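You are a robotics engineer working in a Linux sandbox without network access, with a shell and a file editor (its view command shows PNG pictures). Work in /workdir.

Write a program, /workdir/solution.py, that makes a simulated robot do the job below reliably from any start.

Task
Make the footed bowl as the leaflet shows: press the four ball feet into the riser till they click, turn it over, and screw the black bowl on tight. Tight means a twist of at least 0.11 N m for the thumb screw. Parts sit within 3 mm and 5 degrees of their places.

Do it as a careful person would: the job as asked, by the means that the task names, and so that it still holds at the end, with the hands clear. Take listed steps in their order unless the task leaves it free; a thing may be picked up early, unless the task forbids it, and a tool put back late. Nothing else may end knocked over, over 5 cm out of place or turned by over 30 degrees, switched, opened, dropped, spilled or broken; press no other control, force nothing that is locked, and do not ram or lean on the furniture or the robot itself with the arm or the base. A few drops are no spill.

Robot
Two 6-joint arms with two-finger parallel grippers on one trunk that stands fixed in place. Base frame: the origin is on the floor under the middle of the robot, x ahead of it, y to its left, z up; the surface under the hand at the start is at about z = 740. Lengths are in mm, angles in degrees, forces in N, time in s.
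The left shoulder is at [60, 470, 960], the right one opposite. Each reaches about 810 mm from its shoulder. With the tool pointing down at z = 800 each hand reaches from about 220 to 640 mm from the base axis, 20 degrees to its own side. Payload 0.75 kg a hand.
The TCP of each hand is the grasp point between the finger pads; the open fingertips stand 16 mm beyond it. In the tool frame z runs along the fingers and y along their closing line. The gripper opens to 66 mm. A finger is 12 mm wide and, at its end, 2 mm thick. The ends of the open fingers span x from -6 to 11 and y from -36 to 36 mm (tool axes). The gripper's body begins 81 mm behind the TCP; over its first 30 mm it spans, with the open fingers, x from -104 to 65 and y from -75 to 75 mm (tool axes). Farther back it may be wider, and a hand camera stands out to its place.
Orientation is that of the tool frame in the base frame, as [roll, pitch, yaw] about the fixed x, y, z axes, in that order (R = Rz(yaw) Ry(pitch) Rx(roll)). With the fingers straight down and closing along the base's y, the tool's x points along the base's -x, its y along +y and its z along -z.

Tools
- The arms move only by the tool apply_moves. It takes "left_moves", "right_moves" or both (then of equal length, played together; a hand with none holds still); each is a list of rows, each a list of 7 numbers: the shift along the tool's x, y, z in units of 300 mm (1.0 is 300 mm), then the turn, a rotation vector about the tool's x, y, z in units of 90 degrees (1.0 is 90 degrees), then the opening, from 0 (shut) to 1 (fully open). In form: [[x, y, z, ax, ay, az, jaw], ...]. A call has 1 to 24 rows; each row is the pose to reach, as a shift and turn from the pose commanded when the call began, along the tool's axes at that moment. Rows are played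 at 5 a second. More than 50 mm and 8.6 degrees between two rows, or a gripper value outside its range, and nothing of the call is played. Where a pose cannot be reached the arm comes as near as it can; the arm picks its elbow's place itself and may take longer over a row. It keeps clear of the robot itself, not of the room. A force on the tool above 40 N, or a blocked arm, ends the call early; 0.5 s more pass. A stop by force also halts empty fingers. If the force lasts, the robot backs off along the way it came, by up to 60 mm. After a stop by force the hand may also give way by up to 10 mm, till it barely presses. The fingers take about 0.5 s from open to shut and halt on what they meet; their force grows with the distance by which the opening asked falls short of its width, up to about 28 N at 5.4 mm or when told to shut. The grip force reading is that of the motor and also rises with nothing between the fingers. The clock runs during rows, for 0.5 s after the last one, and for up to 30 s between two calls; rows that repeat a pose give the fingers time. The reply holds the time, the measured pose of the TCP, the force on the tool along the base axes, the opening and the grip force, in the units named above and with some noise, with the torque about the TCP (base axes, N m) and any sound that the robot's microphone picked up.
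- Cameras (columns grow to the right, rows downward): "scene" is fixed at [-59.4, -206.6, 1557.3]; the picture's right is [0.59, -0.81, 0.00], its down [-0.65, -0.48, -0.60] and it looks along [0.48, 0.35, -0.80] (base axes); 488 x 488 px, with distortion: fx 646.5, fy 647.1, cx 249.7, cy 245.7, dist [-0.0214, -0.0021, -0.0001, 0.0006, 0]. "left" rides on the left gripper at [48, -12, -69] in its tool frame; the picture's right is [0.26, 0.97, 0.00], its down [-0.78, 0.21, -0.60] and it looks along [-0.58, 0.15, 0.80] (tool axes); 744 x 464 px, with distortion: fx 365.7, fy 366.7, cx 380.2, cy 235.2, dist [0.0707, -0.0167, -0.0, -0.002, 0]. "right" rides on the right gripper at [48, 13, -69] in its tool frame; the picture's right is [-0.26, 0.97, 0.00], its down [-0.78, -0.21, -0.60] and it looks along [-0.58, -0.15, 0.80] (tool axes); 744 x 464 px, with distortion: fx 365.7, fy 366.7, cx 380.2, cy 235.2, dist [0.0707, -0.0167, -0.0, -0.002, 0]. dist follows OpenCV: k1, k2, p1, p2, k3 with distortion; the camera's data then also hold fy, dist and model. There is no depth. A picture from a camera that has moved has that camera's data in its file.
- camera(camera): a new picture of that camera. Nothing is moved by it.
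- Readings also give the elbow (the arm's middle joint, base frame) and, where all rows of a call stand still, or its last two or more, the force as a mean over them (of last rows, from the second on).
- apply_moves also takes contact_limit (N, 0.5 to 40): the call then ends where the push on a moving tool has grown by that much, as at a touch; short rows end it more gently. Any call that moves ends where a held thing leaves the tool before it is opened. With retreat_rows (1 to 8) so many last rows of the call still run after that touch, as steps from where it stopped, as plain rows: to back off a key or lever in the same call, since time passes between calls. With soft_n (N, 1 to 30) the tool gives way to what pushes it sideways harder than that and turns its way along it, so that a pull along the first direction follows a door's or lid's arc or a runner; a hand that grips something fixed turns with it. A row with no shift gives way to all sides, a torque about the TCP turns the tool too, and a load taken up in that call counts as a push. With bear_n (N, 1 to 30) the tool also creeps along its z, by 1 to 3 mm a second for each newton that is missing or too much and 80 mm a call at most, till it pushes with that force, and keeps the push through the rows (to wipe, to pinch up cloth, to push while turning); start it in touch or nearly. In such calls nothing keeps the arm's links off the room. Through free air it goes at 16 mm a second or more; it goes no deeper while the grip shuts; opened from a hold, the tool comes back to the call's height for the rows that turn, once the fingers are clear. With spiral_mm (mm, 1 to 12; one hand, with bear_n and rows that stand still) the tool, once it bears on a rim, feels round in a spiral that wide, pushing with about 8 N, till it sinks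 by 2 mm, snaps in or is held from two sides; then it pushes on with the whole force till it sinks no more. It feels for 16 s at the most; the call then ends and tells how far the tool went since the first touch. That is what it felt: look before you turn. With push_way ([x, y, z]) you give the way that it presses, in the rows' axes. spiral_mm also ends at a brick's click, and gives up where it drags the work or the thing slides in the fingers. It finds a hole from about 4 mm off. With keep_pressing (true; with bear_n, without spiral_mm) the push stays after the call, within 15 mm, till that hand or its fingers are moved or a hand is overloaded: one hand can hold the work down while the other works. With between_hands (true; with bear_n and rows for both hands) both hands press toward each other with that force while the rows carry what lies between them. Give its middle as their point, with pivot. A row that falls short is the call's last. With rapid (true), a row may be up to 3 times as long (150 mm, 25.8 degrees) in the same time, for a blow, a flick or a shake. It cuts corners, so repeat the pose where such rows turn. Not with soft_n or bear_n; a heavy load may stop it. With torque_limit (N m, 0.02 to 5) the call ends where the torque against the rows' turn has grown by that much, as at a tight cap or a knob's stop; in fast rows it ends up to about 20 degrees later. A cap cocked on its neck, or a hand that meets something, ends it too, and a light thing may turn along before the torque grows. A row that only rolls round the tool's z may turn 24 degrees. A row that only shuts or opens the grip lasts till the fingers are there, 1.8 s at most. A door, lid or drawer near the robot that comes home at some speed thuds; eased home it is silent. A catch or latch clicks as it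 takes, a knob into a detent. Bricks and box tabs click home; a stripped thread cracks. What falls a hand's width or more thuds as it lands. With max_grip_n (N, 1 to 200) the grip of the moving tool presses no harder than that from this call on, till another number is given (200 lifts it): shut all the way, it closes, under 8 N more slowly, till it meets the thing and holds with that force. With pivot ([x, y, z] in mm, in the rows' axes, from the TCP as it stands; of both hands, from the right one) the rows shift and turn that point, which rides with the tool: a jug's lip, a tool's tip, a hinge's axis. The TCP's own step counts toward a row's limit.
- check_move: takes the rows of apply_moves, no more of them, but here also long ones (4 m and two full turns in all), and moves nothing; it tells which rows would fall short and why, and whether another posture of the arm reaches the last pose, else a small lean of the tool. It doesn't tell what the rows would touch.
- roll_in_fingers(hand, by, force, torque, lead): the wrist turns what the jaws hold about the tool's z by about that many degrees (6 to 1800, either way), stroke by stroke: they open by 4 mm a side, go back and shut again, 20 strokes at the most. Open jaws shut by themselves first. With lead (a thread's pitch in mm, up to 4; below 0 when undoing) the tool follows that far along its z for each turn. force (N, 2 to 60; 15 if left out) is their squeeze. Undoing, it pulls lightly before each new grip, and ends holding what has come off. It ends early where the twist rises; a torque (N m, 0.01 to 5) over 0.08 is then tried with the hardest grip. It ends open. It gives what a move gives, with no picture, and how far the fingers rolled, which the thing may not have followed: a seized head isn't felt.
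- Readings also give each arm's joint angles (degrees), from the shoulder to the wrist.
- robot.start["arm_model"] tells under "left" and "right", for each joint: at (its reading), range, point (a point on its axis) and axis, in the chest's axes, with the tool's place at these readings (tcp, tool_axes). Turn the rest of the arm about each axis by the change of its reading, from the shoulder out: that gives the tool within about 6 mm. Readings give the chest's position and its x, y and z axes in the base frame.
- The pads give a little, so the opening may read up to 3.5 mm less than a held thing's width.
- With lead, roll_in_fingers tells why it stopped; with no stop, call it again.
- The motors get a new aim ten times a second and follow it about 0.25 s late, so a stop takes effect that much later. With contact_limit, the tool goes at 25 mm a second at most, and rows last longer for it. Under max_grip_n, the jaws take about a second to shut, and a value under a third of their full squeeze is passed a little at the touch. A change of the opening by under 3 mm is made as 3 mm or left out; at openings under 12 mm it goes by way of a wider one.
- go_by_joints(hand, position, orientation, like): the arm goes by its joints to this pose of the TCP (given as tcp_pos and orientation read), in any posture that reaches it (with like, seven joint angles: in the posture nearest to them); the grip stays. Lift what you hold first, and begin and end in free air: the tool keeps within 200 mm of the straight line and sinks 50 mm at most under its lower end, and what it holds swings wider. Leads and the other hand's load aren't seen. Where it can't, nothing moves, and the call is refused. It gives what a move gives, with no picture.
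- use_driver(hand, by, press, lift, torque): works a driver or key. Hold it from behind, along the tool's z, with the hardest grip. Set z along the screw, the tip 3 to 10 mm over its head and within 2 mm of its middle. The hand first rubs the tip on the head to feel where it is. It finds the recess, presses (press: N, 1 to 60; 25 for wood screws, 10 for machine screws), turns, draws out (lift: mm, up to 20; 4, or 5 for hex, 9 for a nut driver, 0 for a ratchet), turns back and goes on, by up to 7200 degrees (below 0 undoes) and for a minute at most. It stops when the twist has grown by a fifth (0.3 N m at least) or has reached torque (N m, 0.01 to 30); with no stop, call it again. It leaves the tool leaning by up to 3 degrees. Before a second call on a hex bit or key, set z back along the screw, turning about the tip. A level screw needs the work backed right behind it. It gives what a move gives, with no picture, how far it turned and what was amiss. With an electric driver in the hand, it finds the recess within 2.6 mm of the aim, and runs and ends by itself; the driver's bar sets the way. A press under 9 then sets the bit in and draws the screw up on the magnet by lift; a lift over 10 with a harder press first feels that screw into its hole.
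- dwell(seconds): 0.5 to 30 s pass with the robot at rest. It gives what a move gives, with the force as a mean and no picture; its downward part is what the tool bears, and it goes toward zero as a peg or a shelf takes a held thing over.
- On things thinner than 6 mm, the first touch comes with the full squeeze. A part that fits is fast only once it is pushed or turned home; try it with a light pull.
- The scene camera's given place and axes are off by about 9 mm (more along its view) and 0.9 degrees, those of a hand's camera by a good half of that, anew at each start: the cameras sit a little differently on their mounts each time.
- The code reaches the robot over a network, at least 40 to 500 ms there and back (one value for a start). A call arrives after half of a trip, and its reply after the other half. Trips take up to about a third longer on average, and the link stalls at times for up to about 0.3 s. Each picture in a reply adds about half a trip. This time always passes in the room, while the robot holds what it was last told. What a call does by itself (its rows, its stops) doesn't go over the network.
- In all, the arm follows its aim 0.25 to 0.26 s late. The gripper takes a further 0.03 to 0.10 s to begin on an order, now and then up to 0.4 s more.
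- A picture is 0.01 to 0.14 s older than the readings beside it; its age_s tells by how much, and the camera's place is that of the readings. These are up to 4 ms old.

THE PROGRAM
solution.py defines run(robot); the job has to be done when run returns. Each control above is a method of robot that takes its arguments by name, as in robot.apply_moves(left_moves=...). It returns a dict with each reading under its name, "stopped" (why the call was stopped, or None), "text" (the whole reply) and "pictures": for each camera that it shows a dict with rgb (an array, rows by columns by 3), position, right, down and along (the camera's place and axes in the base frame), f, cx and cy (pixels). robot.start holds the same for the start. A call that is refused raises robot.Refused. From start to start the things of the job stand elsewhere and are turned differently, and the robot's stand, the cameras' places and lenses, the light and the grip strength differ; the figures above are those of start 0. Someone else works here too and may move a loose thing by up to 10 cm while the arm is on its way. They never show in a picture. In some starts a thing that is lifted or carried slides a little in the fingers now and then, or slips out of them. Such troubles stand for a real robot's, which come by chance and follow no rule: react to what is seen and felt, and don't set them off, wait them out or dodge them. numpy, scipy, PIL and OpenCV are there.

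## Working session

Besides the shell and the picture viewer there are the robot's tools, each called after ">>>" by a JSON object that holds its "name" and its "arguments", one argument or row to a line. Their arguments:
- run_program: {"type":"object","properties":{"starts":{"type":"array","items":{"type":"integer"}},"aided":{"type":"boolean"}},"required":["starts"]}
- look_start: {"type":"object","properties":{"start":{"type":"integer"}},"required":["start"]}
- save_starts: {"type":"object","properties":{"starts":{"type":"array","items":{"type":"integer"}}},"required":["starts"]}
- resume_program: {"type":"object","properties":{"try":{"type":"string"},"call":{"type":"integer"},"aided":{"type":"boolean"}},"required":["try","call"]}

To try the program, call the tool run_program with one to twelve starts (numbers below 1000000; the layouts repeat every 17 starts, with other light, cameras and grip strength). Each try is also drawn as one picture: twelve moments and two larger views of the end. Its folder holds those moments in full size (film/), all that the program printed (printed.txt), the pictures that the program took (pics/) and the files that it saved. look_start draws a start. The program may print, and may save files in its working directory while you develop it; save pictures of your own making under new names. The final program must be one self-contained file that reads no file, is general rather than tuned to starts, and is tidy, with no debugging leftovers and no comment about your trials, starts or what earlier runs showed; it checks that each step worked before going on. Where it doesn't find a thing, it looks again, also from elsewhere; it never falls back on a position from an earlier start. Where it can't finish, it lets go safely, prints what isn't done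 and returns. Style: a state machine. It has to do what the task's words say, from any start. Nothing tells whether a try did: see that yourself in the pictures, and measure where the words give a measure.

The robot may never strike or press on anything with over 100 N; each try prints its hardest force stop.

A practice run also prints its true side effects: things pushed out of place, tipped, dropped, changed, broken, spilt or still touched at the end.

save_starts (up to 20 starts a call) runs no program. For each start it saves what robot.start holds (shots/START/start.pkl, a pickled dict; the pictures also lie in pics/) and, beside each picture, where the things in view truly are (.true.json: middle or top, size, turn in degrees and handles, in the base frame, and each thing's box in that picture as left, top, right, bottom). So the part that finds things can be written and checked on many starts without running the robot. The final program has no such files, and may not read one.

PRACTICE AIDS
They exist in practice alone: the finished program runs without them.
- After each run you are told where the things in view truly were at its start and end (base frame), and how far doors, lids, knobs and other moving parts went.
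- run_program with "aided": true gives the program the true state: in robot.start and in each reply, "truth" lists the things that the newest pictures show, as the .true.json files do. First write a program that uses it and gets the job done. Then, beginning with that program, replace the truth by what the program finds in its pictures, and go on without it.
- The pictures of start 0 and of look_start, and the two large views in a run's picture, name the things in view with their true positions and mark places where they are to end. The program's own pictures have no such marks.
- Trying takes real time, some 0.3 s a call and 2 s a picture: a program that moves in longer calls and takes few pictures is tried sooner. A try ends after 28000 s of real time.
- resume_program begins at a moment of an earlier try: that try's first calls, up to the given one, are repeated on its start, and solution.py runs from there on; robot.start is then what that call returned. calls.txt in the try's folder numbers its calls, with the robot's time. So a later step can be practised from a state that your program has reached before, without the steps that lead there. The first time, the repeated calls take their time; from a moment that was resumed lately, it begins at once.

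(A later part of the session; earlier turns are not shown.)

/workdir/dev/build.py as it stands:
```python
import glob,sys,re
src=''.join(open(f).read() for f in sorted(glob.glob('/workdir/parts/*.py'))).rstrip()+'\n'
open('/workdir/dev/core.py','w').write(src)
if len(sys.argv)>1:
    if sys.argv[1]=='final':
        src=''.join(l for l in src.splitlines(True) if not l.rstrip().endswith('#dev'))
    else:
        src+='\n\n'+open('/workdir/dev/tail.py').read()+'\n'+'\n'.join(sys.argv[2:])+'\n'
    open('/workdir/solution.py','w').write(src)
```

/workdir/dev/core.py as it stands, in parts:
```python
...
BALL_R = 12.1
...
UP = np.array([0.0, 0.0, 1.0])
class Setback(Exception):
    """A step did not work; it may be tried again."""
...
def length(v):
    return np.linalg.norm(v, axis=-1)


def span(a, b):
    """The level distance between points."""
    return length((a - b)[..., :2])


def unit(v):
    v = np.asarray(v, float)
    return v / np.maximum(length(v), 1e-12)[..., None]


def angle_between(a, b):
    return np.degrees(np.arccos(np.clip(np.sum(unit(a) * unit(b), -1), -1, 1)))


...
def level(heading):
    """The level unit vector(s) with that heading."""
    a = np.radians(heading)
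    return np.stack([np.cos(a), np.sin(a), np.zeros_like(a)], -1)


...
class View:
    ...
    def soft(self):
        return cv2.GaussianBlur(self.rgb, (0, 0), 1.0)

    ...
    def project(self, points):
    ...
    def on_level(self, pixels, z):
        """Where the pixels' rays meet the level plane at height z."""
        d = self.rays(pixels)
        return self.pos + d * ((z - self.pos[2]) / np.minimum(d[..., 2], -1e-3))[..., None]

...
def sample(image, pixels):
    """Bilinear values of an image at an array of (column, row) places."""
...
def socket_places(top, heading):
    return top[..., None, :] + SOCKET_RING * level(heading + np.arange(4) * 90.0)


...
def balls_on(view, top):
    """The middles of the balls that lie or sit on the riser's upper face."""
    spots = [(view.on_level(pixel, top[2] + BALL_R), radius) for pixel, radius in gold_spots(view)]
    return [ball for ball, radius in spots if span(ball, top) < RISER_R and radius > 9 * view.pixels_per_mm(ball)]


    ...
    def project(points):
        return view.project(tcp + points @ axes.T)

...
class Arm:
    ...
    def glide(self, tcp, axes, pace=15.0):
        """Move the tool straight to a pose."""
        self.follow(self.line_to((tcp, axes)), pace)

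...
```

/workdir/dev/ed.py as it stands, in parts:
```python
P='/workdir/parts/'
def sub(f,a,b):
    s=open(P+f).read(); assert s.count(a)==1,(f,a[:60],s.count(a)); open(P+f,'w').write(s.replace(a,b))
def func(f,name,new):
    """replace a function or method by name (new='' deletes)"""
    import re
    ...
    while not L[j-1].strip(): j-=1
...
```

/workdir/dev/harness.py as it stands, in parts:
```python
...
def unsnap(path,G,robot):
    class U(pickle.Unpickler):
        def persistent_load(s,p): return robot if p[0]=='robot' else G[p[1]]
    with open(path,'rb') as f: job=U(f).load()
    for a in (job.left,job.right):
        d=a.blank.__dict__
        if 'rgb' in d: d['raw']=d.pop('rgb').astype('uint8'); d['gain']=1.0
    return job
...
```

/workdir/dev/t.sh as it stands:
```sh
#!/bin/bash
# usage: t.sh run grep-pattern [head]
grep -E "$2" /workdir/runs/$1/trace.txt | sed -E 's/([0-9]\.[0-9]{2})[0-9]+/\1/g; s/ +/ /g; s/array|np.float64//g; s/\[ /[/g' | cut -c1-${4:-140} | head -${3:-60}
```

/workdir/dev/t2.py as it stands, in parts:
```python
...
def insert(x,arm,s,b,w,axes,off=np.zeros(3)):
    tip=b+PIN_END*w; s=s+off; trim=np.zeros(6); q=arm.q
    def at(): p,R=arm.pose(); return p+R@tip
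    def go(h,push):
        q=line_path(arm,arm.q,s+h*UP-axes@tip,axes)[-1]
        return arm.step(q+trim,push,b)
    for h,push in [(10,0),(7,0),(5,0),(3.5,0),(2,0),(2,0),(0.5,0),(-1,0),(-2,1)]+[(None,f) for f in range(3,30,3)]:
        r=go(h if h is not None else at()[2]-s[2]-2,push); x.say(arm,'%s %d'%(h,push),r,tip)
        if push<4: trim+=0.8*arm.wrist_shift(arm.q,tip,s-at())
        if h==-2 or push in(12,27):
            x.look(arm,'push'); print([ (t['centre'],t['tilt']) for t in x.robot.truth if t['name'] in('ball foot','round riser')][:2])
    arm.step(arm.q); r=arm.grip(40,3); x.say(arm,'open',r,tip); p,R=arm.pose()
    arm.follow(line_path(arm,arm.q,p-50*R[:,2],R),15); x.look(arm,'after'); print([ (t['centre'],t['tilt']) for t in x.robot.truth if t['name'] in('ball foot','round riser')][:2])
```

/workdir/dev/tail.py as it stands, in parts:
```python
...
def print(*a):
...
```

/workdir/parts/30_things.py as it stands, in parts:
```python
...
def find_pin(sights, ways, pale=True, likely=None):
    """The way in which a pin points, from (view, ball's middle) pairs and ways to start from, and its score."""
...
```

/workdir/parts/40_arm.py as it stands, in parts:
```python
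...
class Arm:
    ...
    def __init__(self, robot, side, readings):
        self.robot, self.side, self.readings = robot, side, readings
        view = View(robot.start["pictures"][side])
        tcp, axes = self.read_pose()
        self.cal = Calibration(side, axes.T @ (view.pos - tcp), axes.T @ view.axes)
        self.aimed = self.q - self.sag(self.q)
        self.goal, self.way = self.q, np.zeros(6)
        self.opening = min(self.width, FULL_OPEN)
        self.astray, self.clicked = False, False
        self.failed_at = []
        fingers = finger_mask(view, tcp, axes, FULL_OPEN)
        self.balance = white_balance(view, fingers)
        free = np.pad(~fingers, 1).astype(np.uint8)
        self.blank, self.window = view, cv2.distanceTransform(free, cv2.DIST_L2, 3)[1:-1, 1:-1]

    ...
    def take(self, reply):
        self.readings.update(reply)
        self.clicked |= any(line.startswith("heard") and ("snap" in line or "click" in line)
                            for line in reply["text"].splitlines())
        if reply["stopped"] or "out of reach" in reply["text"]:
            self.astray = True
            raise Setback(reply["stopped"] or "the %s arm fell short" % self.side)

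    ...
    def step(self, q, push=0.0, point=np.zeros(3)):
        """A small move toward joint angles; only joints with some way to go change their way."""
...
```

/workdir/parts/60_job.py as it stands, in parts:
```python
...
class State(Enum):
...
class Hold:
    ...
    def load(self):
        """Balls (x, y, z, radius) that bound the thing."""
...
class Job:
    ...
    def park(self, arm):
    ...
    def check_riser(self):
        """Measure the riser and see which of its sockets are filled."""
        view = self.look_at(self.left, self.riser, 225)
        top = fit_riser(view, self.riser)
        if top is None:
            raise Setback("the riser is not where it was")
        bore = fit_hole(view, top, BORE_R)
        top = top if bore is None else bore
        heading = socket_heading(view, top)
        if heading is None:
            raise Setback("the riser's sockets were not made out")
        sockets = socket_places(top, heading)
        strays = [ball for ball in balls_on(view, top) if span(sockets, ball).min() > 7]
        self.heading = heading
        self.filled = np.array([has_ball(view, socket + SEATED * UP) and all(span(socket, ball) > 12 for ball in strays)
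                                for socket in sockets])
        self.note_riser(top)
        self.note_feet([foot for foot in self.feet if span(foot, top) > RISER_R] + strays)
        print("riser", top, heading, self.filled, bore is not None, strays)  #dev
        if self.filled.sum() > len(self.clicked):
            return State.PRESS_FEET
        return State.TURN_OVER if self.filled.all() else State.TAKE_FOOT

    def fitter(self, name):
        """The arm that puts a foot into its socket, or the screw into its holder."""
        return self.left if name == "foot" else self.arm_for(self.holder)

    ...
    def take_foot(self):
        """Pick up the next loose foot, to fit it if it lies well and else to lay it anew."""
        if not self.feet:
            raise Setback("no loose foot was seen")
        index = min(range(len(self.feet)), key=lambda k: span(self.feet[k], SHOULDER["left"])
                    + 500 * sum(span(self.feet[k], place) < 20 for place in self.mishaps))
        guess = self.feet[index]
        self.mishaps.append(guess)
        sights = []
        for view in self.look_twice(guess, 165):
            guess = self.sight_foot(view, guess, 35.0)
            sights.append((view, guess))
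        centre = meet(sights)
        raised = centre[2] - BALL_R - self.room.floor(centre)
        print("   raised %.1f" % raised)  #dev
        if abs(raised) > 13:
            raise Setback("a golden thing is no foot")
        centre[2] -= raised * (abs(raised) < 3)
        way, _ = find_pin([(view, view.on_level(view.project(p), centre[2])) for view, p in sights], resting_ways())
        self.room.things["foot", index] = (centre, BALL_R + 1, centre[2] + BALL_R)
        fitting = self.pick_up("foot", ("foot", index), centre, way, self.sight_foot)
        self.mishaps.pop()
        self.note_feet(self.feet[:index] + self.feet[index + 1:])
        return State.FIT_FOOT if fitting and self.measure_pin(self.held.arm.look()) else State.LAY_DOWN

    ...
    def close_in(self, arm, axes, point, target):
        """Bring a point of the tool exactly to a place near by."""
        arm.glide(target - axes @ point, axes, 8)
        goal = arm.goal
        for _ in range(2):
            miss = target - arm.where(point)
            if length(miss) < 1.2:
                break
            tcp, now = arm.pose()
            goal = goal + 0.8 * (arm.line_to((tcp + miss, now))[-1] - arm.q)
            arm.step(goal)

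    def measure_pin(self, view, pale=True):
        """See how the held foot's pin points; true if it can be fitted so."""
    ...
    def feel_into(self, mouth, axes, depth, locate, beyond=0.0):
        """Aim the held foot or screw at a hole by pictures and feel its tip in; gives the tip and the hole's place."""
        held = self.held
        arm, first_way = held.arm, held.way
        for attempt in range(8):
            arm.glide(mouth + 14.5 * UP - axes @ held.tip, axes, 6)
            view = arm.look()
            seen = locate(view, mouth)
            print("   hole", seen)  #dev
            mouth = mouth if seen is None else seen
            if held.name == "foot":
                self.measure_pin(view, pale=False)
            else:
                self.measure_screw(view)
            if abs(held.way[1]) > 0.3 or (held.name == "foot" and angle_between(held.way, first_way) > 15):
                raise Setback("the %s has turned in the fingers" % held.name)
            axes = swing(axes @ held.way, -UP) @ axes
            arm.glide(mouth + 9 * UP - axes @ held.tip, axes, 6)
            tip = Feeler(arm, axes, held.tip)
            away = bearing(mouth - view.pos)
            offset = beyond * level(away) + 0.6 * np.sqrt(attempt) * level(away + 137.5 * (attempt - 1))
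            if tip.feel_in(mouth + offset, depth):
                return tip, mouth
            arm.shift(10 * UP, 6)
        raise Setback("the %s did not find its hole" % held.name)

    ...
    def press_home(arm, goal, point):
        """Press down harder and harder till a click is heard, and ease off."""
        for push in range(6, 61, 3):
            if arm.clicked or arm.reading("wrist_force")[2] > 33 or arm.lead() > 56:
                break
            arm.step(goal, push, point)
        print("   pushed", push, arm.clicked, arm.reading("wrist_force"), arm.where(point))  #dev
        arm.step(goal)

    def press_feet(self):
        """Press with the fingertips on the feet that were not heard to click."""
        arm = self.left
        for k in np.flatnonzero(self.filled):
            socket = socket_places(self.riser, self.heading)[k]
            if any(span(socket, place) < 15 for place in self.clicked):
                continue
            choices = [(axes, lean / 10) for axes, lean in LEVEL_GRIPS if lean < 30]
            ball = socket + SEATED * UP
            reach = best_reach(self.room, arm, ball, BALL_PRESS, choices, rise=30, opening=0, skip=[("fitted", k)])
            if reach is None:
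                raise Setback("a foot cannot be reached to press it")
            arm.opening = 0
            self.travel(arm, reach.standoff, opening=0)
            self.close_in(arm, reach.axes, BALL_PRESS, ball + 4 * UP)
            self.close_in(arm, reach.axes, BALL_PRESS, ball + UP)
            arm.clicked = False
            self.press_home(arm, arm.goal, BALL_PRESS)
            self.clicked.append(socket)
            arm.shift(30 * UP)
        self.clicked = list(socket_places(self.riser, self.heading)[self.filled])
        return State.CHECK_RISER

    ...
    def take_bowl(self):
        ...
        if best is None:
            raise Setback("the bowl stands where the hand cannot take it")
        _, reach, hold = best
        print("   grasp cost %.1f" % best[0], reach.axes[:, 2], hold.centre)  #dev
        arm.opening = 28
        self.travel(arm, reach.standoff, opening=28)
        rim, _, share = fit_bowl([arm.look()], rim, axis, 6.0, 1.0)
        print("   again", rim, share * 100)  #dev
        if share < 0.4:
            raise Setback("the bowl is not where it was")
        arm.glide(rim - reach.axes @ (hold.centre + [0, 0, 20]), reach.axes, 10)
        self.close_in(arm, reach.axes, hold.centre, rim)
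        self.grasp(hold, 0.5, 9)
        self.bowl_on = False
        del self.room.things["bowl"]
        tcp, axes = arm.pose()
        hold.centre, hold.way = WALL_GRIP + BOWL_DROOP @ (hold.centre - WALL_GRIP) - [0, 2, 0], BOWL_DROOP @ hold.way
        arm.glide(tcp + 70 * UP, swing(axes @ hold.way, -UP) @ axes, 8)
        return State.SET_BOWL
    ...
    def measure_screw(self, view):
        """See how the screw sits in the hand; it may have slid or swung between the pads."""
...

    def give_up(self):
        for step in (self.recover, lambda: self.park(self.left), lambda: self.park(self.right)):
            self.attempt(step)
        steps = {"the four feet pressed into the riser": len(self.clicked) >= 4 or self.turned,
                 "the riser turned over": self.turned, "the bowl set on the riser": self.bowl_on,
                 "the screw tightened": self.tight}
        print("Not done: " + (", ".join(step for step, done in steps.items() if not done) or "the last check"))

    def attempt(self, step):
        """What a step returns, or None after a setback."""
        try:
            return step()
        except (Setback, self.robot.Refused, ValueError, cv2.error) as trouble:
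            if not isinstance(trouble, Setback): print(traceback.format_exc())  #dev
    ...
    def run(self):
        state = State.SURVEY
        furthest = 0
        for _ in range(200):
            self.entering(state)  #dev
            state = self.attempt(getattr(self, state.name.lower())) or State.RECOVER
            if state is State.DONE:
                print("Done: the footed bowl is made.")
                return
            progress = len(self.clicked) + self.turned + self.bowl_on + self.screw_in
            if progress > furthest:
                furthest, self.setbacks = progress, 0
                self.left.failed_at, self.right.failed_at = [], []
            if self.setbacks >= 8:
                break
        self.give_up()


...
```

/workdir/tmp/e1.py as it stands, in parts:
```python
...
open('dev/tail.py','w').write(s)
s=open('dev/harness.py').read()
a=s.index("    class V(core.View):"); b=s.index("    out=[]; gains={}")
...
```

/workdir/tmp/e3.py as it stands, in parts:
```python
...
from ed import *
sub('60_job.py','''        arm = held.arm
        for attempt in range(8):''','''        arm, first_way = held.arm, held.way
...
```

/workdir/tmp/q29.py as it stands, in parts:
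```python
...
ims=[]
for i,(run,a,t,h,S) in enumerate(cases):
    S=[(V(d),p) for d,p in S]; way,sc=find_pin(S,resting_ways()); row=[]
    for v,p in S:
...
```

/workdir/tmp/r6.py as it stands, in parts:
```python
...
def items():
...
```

View /workdir/tmp/a.png

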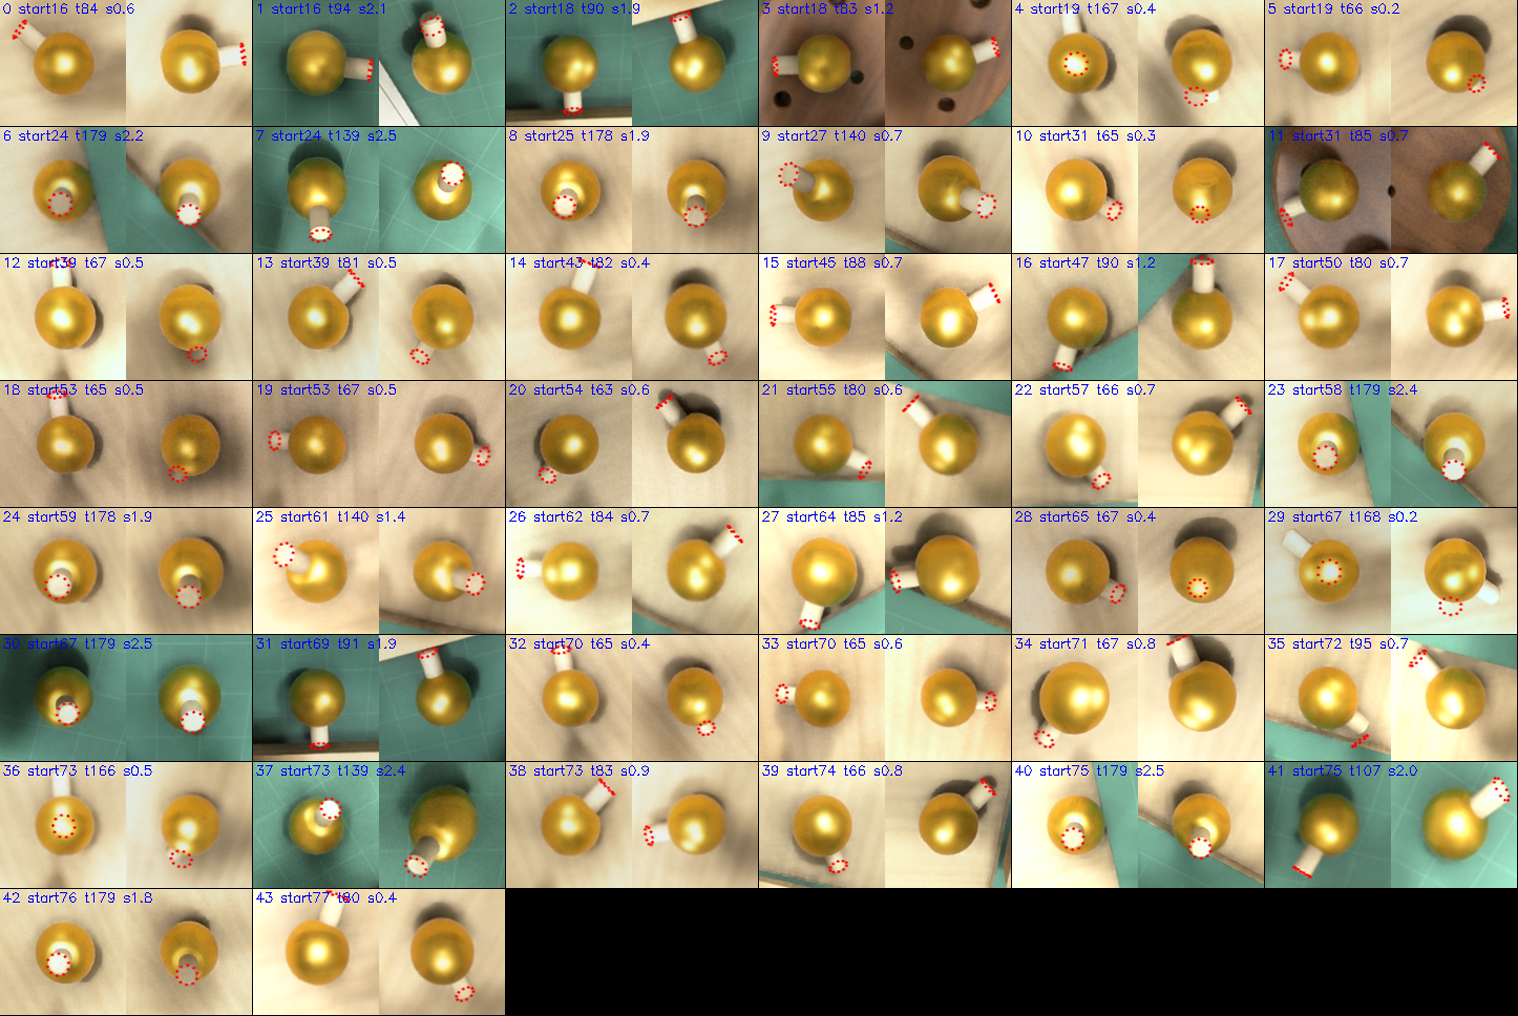

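```bash
cd /workdir; cat > tmp/e4.py <<'EOF'
import sys; sys.path.insert(0,'dev')
from ed import *
func('30_things.py','resting_ways','''
def resting_ways(tilts):
    """Ways all round in which a pin can point, at these angles from straight down."""
    return np.array([np.sin(np.radians(tilt)) * level(heading) - np.cos(np.radians(tilt)) * UP
                     for tilt in tilts for heading in np.arange(0, 360, 6.0)])


def find_resting_pin(sights):
    """The way in which a loose foot's pin points; one that seems upright but faint is a glint on the ball."""
    way, score = find_pin(sights, resting_ways((66, 81, 92, 110, 125, 140, 155, 168, 179)))
    if score < 1.0 and angle_between(way, UP) < 30:
        way, _ = find_pin(sights, resting_ways((66, 81, 92, 110, 125)))
    return way


def shows_pin(view, centre):
    """Whether a pale pin sticks out sideways from a ball on the riser."""
    ways = resting_ways((66, 81, 92, 110))
    points = centre + np.array([15.5, 17.5, 19.5])[:, None, None] * ways
    side, blue = unit(np.cross(ways, centre - view.pos)), np.log(view.soft[..., 2] + 10)
    strips = sample(blue, view.project(points + np.array([-6.5, -2, 2, 6.5])[:, None, None, None] * side))
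    beside_ball = length(np.cross(unit(points - view.pos), centre - view.pos)) > BALL_R + 1
    return bool(((strips[1:3].min(0) - strips[::3].max(0)) * beside_ball).min(0).max() > 0.2)
''')
sub('60_job.py','''        way, _ = find_pin([(view, view.on_level(view.project(p), centre[2])) for view, p in sights], resting_ways())
''','''        way = find_resting_pin([(view, view.on_level(view.project(p), centre[2])) for view, p in sights])
''')
sub('60_job.py','''        sockets = socket_places(top, heading)
        strays = [ball for ball in balls_on(view, top) if span(sockets, ball).min() > 7]
''','''        if self.left.popped:
            self.clicked, self.left.popped = [], False
        sockets = socket_places(top, heading)
        strays = [ball for ball in balls_on(view, top)
                  if span(sockets, ball).min() > 7 or (not self.has_clicked(ball) and shows_pin(view, ball))]
''')
sub('60_job.py','''    def fitter(self, name):''','''    def has_clicked(self, socket):
        return any(span(socket, place) < 15 for place in self.clicked)

    def fitter(self, name):''')
sub('60_job.py','''            if any(span(socket, place) < 15 for place in self.clicked):
                continue
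''','''            if self.has_clicked(socket):
                continue
''')
sub('60_job.py','''            if held.name == "foot":
                self.measure_pin(view, pale=False)
            else:
                self.measure_screw(view)
            if abs(held.way[1]) > 0.3 or (held.name == "foot" and angle_between(held.way, first_way) > 15):
                raise''','''            if held.name == "foot":
                sound = self.measure_pin(view, pale=False) and angle_between(held.way, first_way) < 15 or attempt == 0
            else:
                self.measure_screw(view)
                sound = True
            if not sound or abs(held.way[1]) > 0.3:
                raise''')
sub('60_job.py','''        """Press down harder and harder till a click is heard, and ease off."""''','''        """Press down harder and harder till a click is heard, and ease off without rising."""''')
sub('60_job.py','''  #dev
        arm.step(goal)
''','''  #dev
        arm.step(arm.q)
''')
sub('40_arm.py','''        self.astray, self.clicked = False, False
''','''        self.astray = self.clicked = self.popped = False
''')
sub('40_arm.py','''        self.clicked |= any(line.startswith("heard") and ("snap" in line or "click" in line)
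                            for line in reply["text"].splitlines())
''','''        heard = " ".join(line for line in reply["text"].splitlines() if line.startswith("heard"))
        self.clicked |= "snap" in heard or "click" in heard
        self.popped |= "pop" in heard
''')
EOF
python3 tmp/e4.py; python3 dev/build.py; sed -i 's/way,sc=find_pin(S,resting_ways())/way,sc=find_resting_pin(S),0/; s/for i,(run,a,t,h,S) in enumerate(cases):/for i,(run,a,t,h,S) in [(i,cases[i]) for i in (4,29,36,9,42,30)]:/' tmp/q29.py; python3 tmp/q29.py; sed -i 's/res.append((true,find_pin.*/b=min(balls_on(v,top) or [c],key=lambda b:span(b,c)); res.append((true,shows_pin(v,c),shows_pin(v,b),span(b,c)))/' tmp/q25.py; python3 tmp/q25.py
```

```text
[[1.   1.   1.   0.3 ]
 [1.   1.   1.   0.43]
 [1.   1.   1.   0.66]
 [1.   1.   1.   0.41]]
[[0.   0.   0.   0.79]
 [0.   0.   0.   1.16]
 [0.   0.   0.   1.48]
 [0.   0.   0.   1.72]]
```

View /workdir/tmp/a.png

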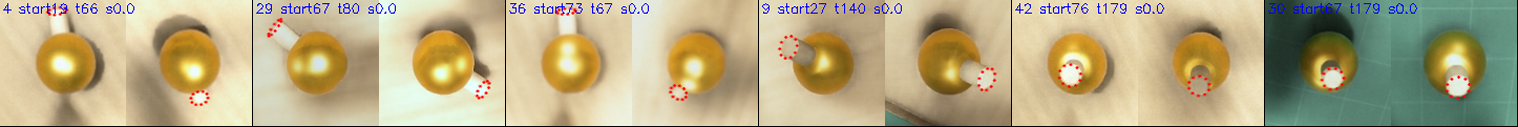

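```bash
cd /workdir; grep -h "again" runs/03[34]*/trace.txt runs/04[457]*/trace.txt | awk '{printf "%d\n",$NF}' | sort -n | head -12 | tr '\n' ' '; echo; grep -h "^   rim" runs/03[34]*/trace.txt runs/04[457]*/trace.txt | awk '{printf "%d\n",$NF}' | sort -n | head -12 | tr '\n' ' '; echo; grep -h "^bowl \[.*\] \[" runs/03[34]*/trace.txt runs/04[457]*/trace.txt | awk '{printf "%d\n",$NF}' | sort -n | head -12 | tr '\n' ' '; echo; grep -h peak runs/047*/trace.txt | tr '\n' ' '; dev/t.sh 047_start77 '.' 600 150 | grep -B8 -A14 "^Setback"
```

```text
44 75 80 80 80 84 97 97 97 97 100 100 
30 31 47 78 78 80 80 80 80 80 80 81 
35 82 88 88 89 90 90 90 91 91 92 92 
peak 316 MB peak 322 MB peak 312 MB peak 310 MB peak 318 MB peak 307 MB peak 313 MB peak 307 MB peak 316 MB peak 310 MB  lay at [280. 20. 761.1] cost 1.1 lean 11 tilt 74 heading -150
-- TAKE_FOOT #66 t160
 raised 0.5
foot [279.3 18.7 761.1] tilt 68 heading -153 left fit lean 30 gap 11.2 cost -0.7
 held at [3.8 -0. 9.1] 22.6
 in hand [3.7 -0.1 9.1] [5.4 -0.4 6.2] alpha 34.5 side -0.4 score 2.0
-- FIT_FOOT #81 t189
 socket None gap 36.1 cost 0.2
Setback in fit_foot: the socket is not where it was
-- RECOVER #83 t195
 lay at [310. 170. 761.1] cost 1.5 lean 39 tilt 74 heading 75
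-- SURVEY #92 t218
left 5 views 5 on grid 4 unseen 0 20
right 4 views 4 on grid 4 unseen 1 18
bowl [425. 295. 799.] 0.99
riser [410. 140. 767.] 0.84
gold [468.3 -140. 761.1] [293.2 -258.4 752.1] [309.9 166.2 761.1] [499.1 -46.7 761.1] [417.2 -113.1 780. ]
-- CHECK_RISER #111 t255
riser [407.4 139.3 767. ] 46.0 [False False False False] True []
-- TAKE_FOOT #114 t266
 raised 0.7
foot [310.9 166.9 761.1] tilt 83 heading 77 left fit lean 40 gap 10.2 cost -0.0
 held at [5. -0.1 11.3] 22.8
```

```bash
cd /workdir; cat > tmp/e5.py <<'EOF'
import sys; sys.path.insert(0,'dev')
from ed import *
sub('60_job.py','''        if share < 0.4:
            raise Setback("the bowl is not where it was")
        arm.glide(rim''','''        if share < 0.6:
            raise Setback("the bowl is not where it was")
        arm.glide(rim''')
func('60_job.py','give_up','''
    def give_up(self):
        for step in (self.recover, lambda: self.park(self.left), lambda: self.park(self.right)):
            self.attempt(step)

    def report(self, checked):
        feet_fast = (len(self.clicked) >= 4 or self.turned) and not self.left.popped
        steps = {"the four feet pressed into the riser": feet_fast, "the riser turned over": self.turned,
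                 "the bowl set on the riser": self.bowl_on, "the screw tightened": self.tight,
                 "the last check": checked}
        undone = [step for step, done in steps.items() if not done]
        print("Not done: " + ", ".join(undone) if undone else "Done: the footed bowl is made.")
''')
sub('60_job.py','''            if state is State.DONE:
                print("Done: the footed bowl is made.")
                return
''','')
sub('60_job.py','''            if self.setbacks >= 8:
                break
        self.give_up()
''','''            if state is State.DONE or self.setbacks >= 8:
                break
        if state is not State.DONE:
            self.give_up()
        self.report(state is State.DONE)
''')
s=open('dev/harness.py').read()
s=s.replace("        d=a.blank.__dict__\n","        d=a.blank.__dict__; a.__dict__.setdefault('popped',False)\n")
open('dev/harness.py','w').write(s)
EOF
python3 tmp/e5.py; cat > dev/check.py <<'EOF'
import sys,glob,os,re; sys.path.insert(0,'/workdir/dev')
from harness import load
for d in sorted(glob.glob('/workdir/runs/'+sys.argv[1]+'*')):
    run=os.path.basename(d); H=[]
    for name,k,r in load(run):
        if r and name!='start': H+=[l[7:] for l in r.get('text','').splitlines() if l.startswith('heard')]
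    T=open(d+'/trace.txt').read()
    st=re.findall(r'stroke (.*)',T)
    print(run,' '.join(H),'| misses',T.count('not in'),'press',T.count('-- PRESS_FEET'),'lay',T.count('-- LAY_DOWN'),'bowl',T.count('-- SET_BOWL'),'strokes',len(st),'|',st[-1].split('[')[0][-26:] if st else '')
    for l in T.split('\n'):
        if l.startswith(('Setback','Not done','Trace')): print('     ',l[:120])
EOF
python3 dev/check.py 047; python3 dev/build.py dev 'RESUME="047_start71/123_FIT_FOOT"' 'STOP="TURN_OVER"'; python3 dev/lint.py
```

```text
047_start68 snap snap snap snap | misses 0 press 0 lay 3 bowl 1 strokes 9 | 60.0 idle 0.035 0.29 0.26 
047_start69 snap snap snap snap | misses 2 press 0 lay 2 bowl 1 strokes 9 | 60.0 idle 0.033 0.30 0.41 
047_start70 snap snap snap snap | misses 0 press 0 lay 4 bowl 1 strokes 9 | 60.0 idle 0.030 0.27 0.29 
047_start71 snap snap snap snap | misses 12 press 1 lay 3 bowl 1 strokes 9 | idle 0.050 0.17 0.16 0.23 
      Setback in check_top: the riser does not stand on its feet
      Setback in fit_foot: the foot did not find its hole
      Setback in take_bowl: the fingers missed the bowl
047_start72 snap snap snap snap pop | misses 8 press 1 lay 3 bowl 1 strokes 9 | 60.0 idle 0.032 0.31 0.29 
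      Setback in fit_foot: the foot did not find its hole
047_start73 snap snap snap snap | misses 2 press 0 lay 3 bowl 1 strokes 9 | 60.0 idle 0.049 0.33 0.26 
047_start74 snap snap snap snap | misses 0 press 0 lay 4 bowl 1 strokes 9 | idle 0.054 0.20 0.25 0.24 
047_start75 snap snap snap snap | misses 0 press 0 lay 4 bowl 1 strokes 9 | idle 0.060 0.17 0.24 0.25 
047_start76 snap snap snap snap | misses 1 press 0 lay 2 bowl 1 strokes 9 | 60.0 idle 0.026 0.29 0.33 
047_start77 snap snap snap snap | misses 0 press 1 lay 4 bowl 1 strokes 9 | 60.0 idle 0.030 0.32 0.34 
      Setback in fit_foot: the socket is not where it was
unused []
long []
2614 lines
```

>>> {"name": "resume_program", "arguments": {
  "try": "047_start71",
  "call": 123
}}

```text
start 71: the program ran to its end; ended at 463 s after 145 calls; force stops 0; side effects: none; picture: runs/049_start71/film.png
truly, at the start (base frame, mm): round riser middle [437.0, 235.0, 758.0], turned -93.0 degrees; black bowl middle [479.0, 452.0, 774.0], turned 148.0 degrees; ball foot middle [341.0, -59.0, 750.0], turned -17.0 degrees; ball foot middle [510.0, 94.0, 760.0], turned 174.0 degrees; ball foot middle [299.0, 165.0, 760.0], turned 149.0 degrees; ball foot middle [438.0, 54.0, 760.0], turned -3.0 degrees; thumb screw middle [476.0, 42.0, 770.0], turned -93.0 degrees; teal t-shirt middle [478.0, -289.0, 772.0], its own corners (two of the hem, then the upper outer ends) [[453.0, -316.0, 741.0], [463.0, -257.0, 741.0], [448.0, -198.0, 741.0], [522.0, -333.0, 741.0]], the middle of its top edge [493.0, -265.0, 801.0], 19% lying open; bowl project board middle [527.0, 229.0, 752.0], turned -93.0 degrees; bowl leaflet middle [701.0, 219.0, 882.0], turned -93.0 degrees
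truly, at the end (base frame, mm): round riser middle [438.0, 237.0, 758.0], turned -96.0 degrees; black bowl middle [479.0, 452.0, 774.0], turned 148.0 degrees; ball foot middle [414.0, 267.0, 773.0], turned 120.0 degrees; ball foot middle [409.0, 213.0, 773.0], turned 52.0 degrees; ball foot middle [462.0, 208.0, 773.0], turned 115.0 degrees; ball foot middle [468.0, 261.0, 773.0], turned 20.0 degrees; thumb screw middle [476.0, 42.0, 770.0], turned -93.0 degrees; bowl project board middle [527.0, 229.0, 752.0], turned -93.0 degrees; bowl leaflet middle [701.0, 219.0, 882.0], turned -93.0 degrees; teal t-shirt middle [478.0, -289.0, 772.0], its own corners (two of the hem, then the upper outer ends) [[453.0, -316.0, 741.0], [463.0, -257.0, 741.0], [448.0, -198.0, 741.0], [522.0, -333.0, 741.0]], the middle of its top edge [493.0, -265.0, 801.0], 19% lying open; beige diamond middle [360.0, -667.0, 748.0], turned -94.0 degrees; beige diamond middle [435.0, -667.0, 748.0], turned -68.0 degrees; black diamond middle [510.0, -667.0, 757.0], turned -106.0 degrees
```

```bash
cd /workdir && tail -40 runs/049_start71/trace.txt | cut -c1-200; wc -l parts/*.py; python3 dev/build.py dev && python3 dev/lint.py
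```

```text
-- TAKE_FOOT #146 t255
   raised 0.7
foot [513.6  91.1 761.1] tilt 81 heading 116 left carry lean 12 gap 7.0 cost 0.8
   held at [5.2 0.2 8.5] 22.6
-- LAY_DOWN #162 t284
   lay at [460.  140.  761.1] cost 1.1 lean 19 tilt 74 heading 30
-- TAKE_FOOT #167 t296
   raised 0.7
foot [455.1 144.8 761.1] tilt 81 heading 27 left fit lean 40 gap 6.7 cost -0.3
   held at [4.8 0.4 9.5] 22.6
   in hand [4.7 0.3 9.4] [ 5.5 -0.1  7.9] alpha 40.2 side -0.6 score 2.2
-- FIT_FOOT #183 t319
   socket [400.  209.1 767. ] gap 7.3 cost 0.2
   hole [400.8 209.3 767. ]
   in hand [4.9 0.2 9.5] [5.2 0.1 9. ] alpha 39.6 side -0.4 score 1.7
   in after 0 [  0.5   1.6 -10. ]
   pushed 24 True [-7.3  4.2 22.6] [400.7 210.3 776.4]
-- CHECK_RISER #206 t348
riser [428.2 235.9 767. ] 41.0 [ True False  True  True] True []
-- TAKE_FOOT #208 t353
   raised 0.0
foot [354.3 -70.4 752.1] tilt 67 heading 132 right carry lean 0 gap 10.1 cost 0.2
   held at [ 4.1 -1.  10.5] 22.6
-- LAY_DOWN #224 t384
   lay at [280.   20.  761.1] cost 2.4 lean 7 tilt 74 heading -150
-- TAKE_FOOT #231 t399
   raised 0.7
foot [283.1  14.3 761.1] tilt 82 heading -154 left fit lean 40 gap 6.7 cost -0.0
   held at [4.8 0.5 8.7] 22.6
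   in hand [4.6 0.6 8.6] [5.9 0.  6.2] alpha 38.2 side -0.6 score 0.7
-- FIT_FOOT #249 t435
   socket [403.2 264.6 767. ] gap 10.7 cost 0.2
   hole [403.1 263.6 767. ]
   in hand [4.6 0.6 8.6] [ 5.9 -0.   6.1] alpha 37.8 side 0.5 score 1.2
   in after 0 [  2.2  -2.1 -11.8]
   pushed 6 True [-2.3  0.9  9.9] [405.  263.4 776.9]
-- CHECK_RISER #266 t458
riser [430.6 235.1 767. ] 42.5 [ True  True  True  True] True []
-- TURN_OVER #268 t462
peak 165 MB
   210 parts/10_base.py
   245 parts/20_view.py
   165 parts/30_things.py
   125 parts/32_riser.py
   179 parts/34_bowl.py
   370 parts/40_arm.py
   239 parts/50_room.py
  1132 parts/60_job.py
  2665 total
unused []
long []
2614 lines
```

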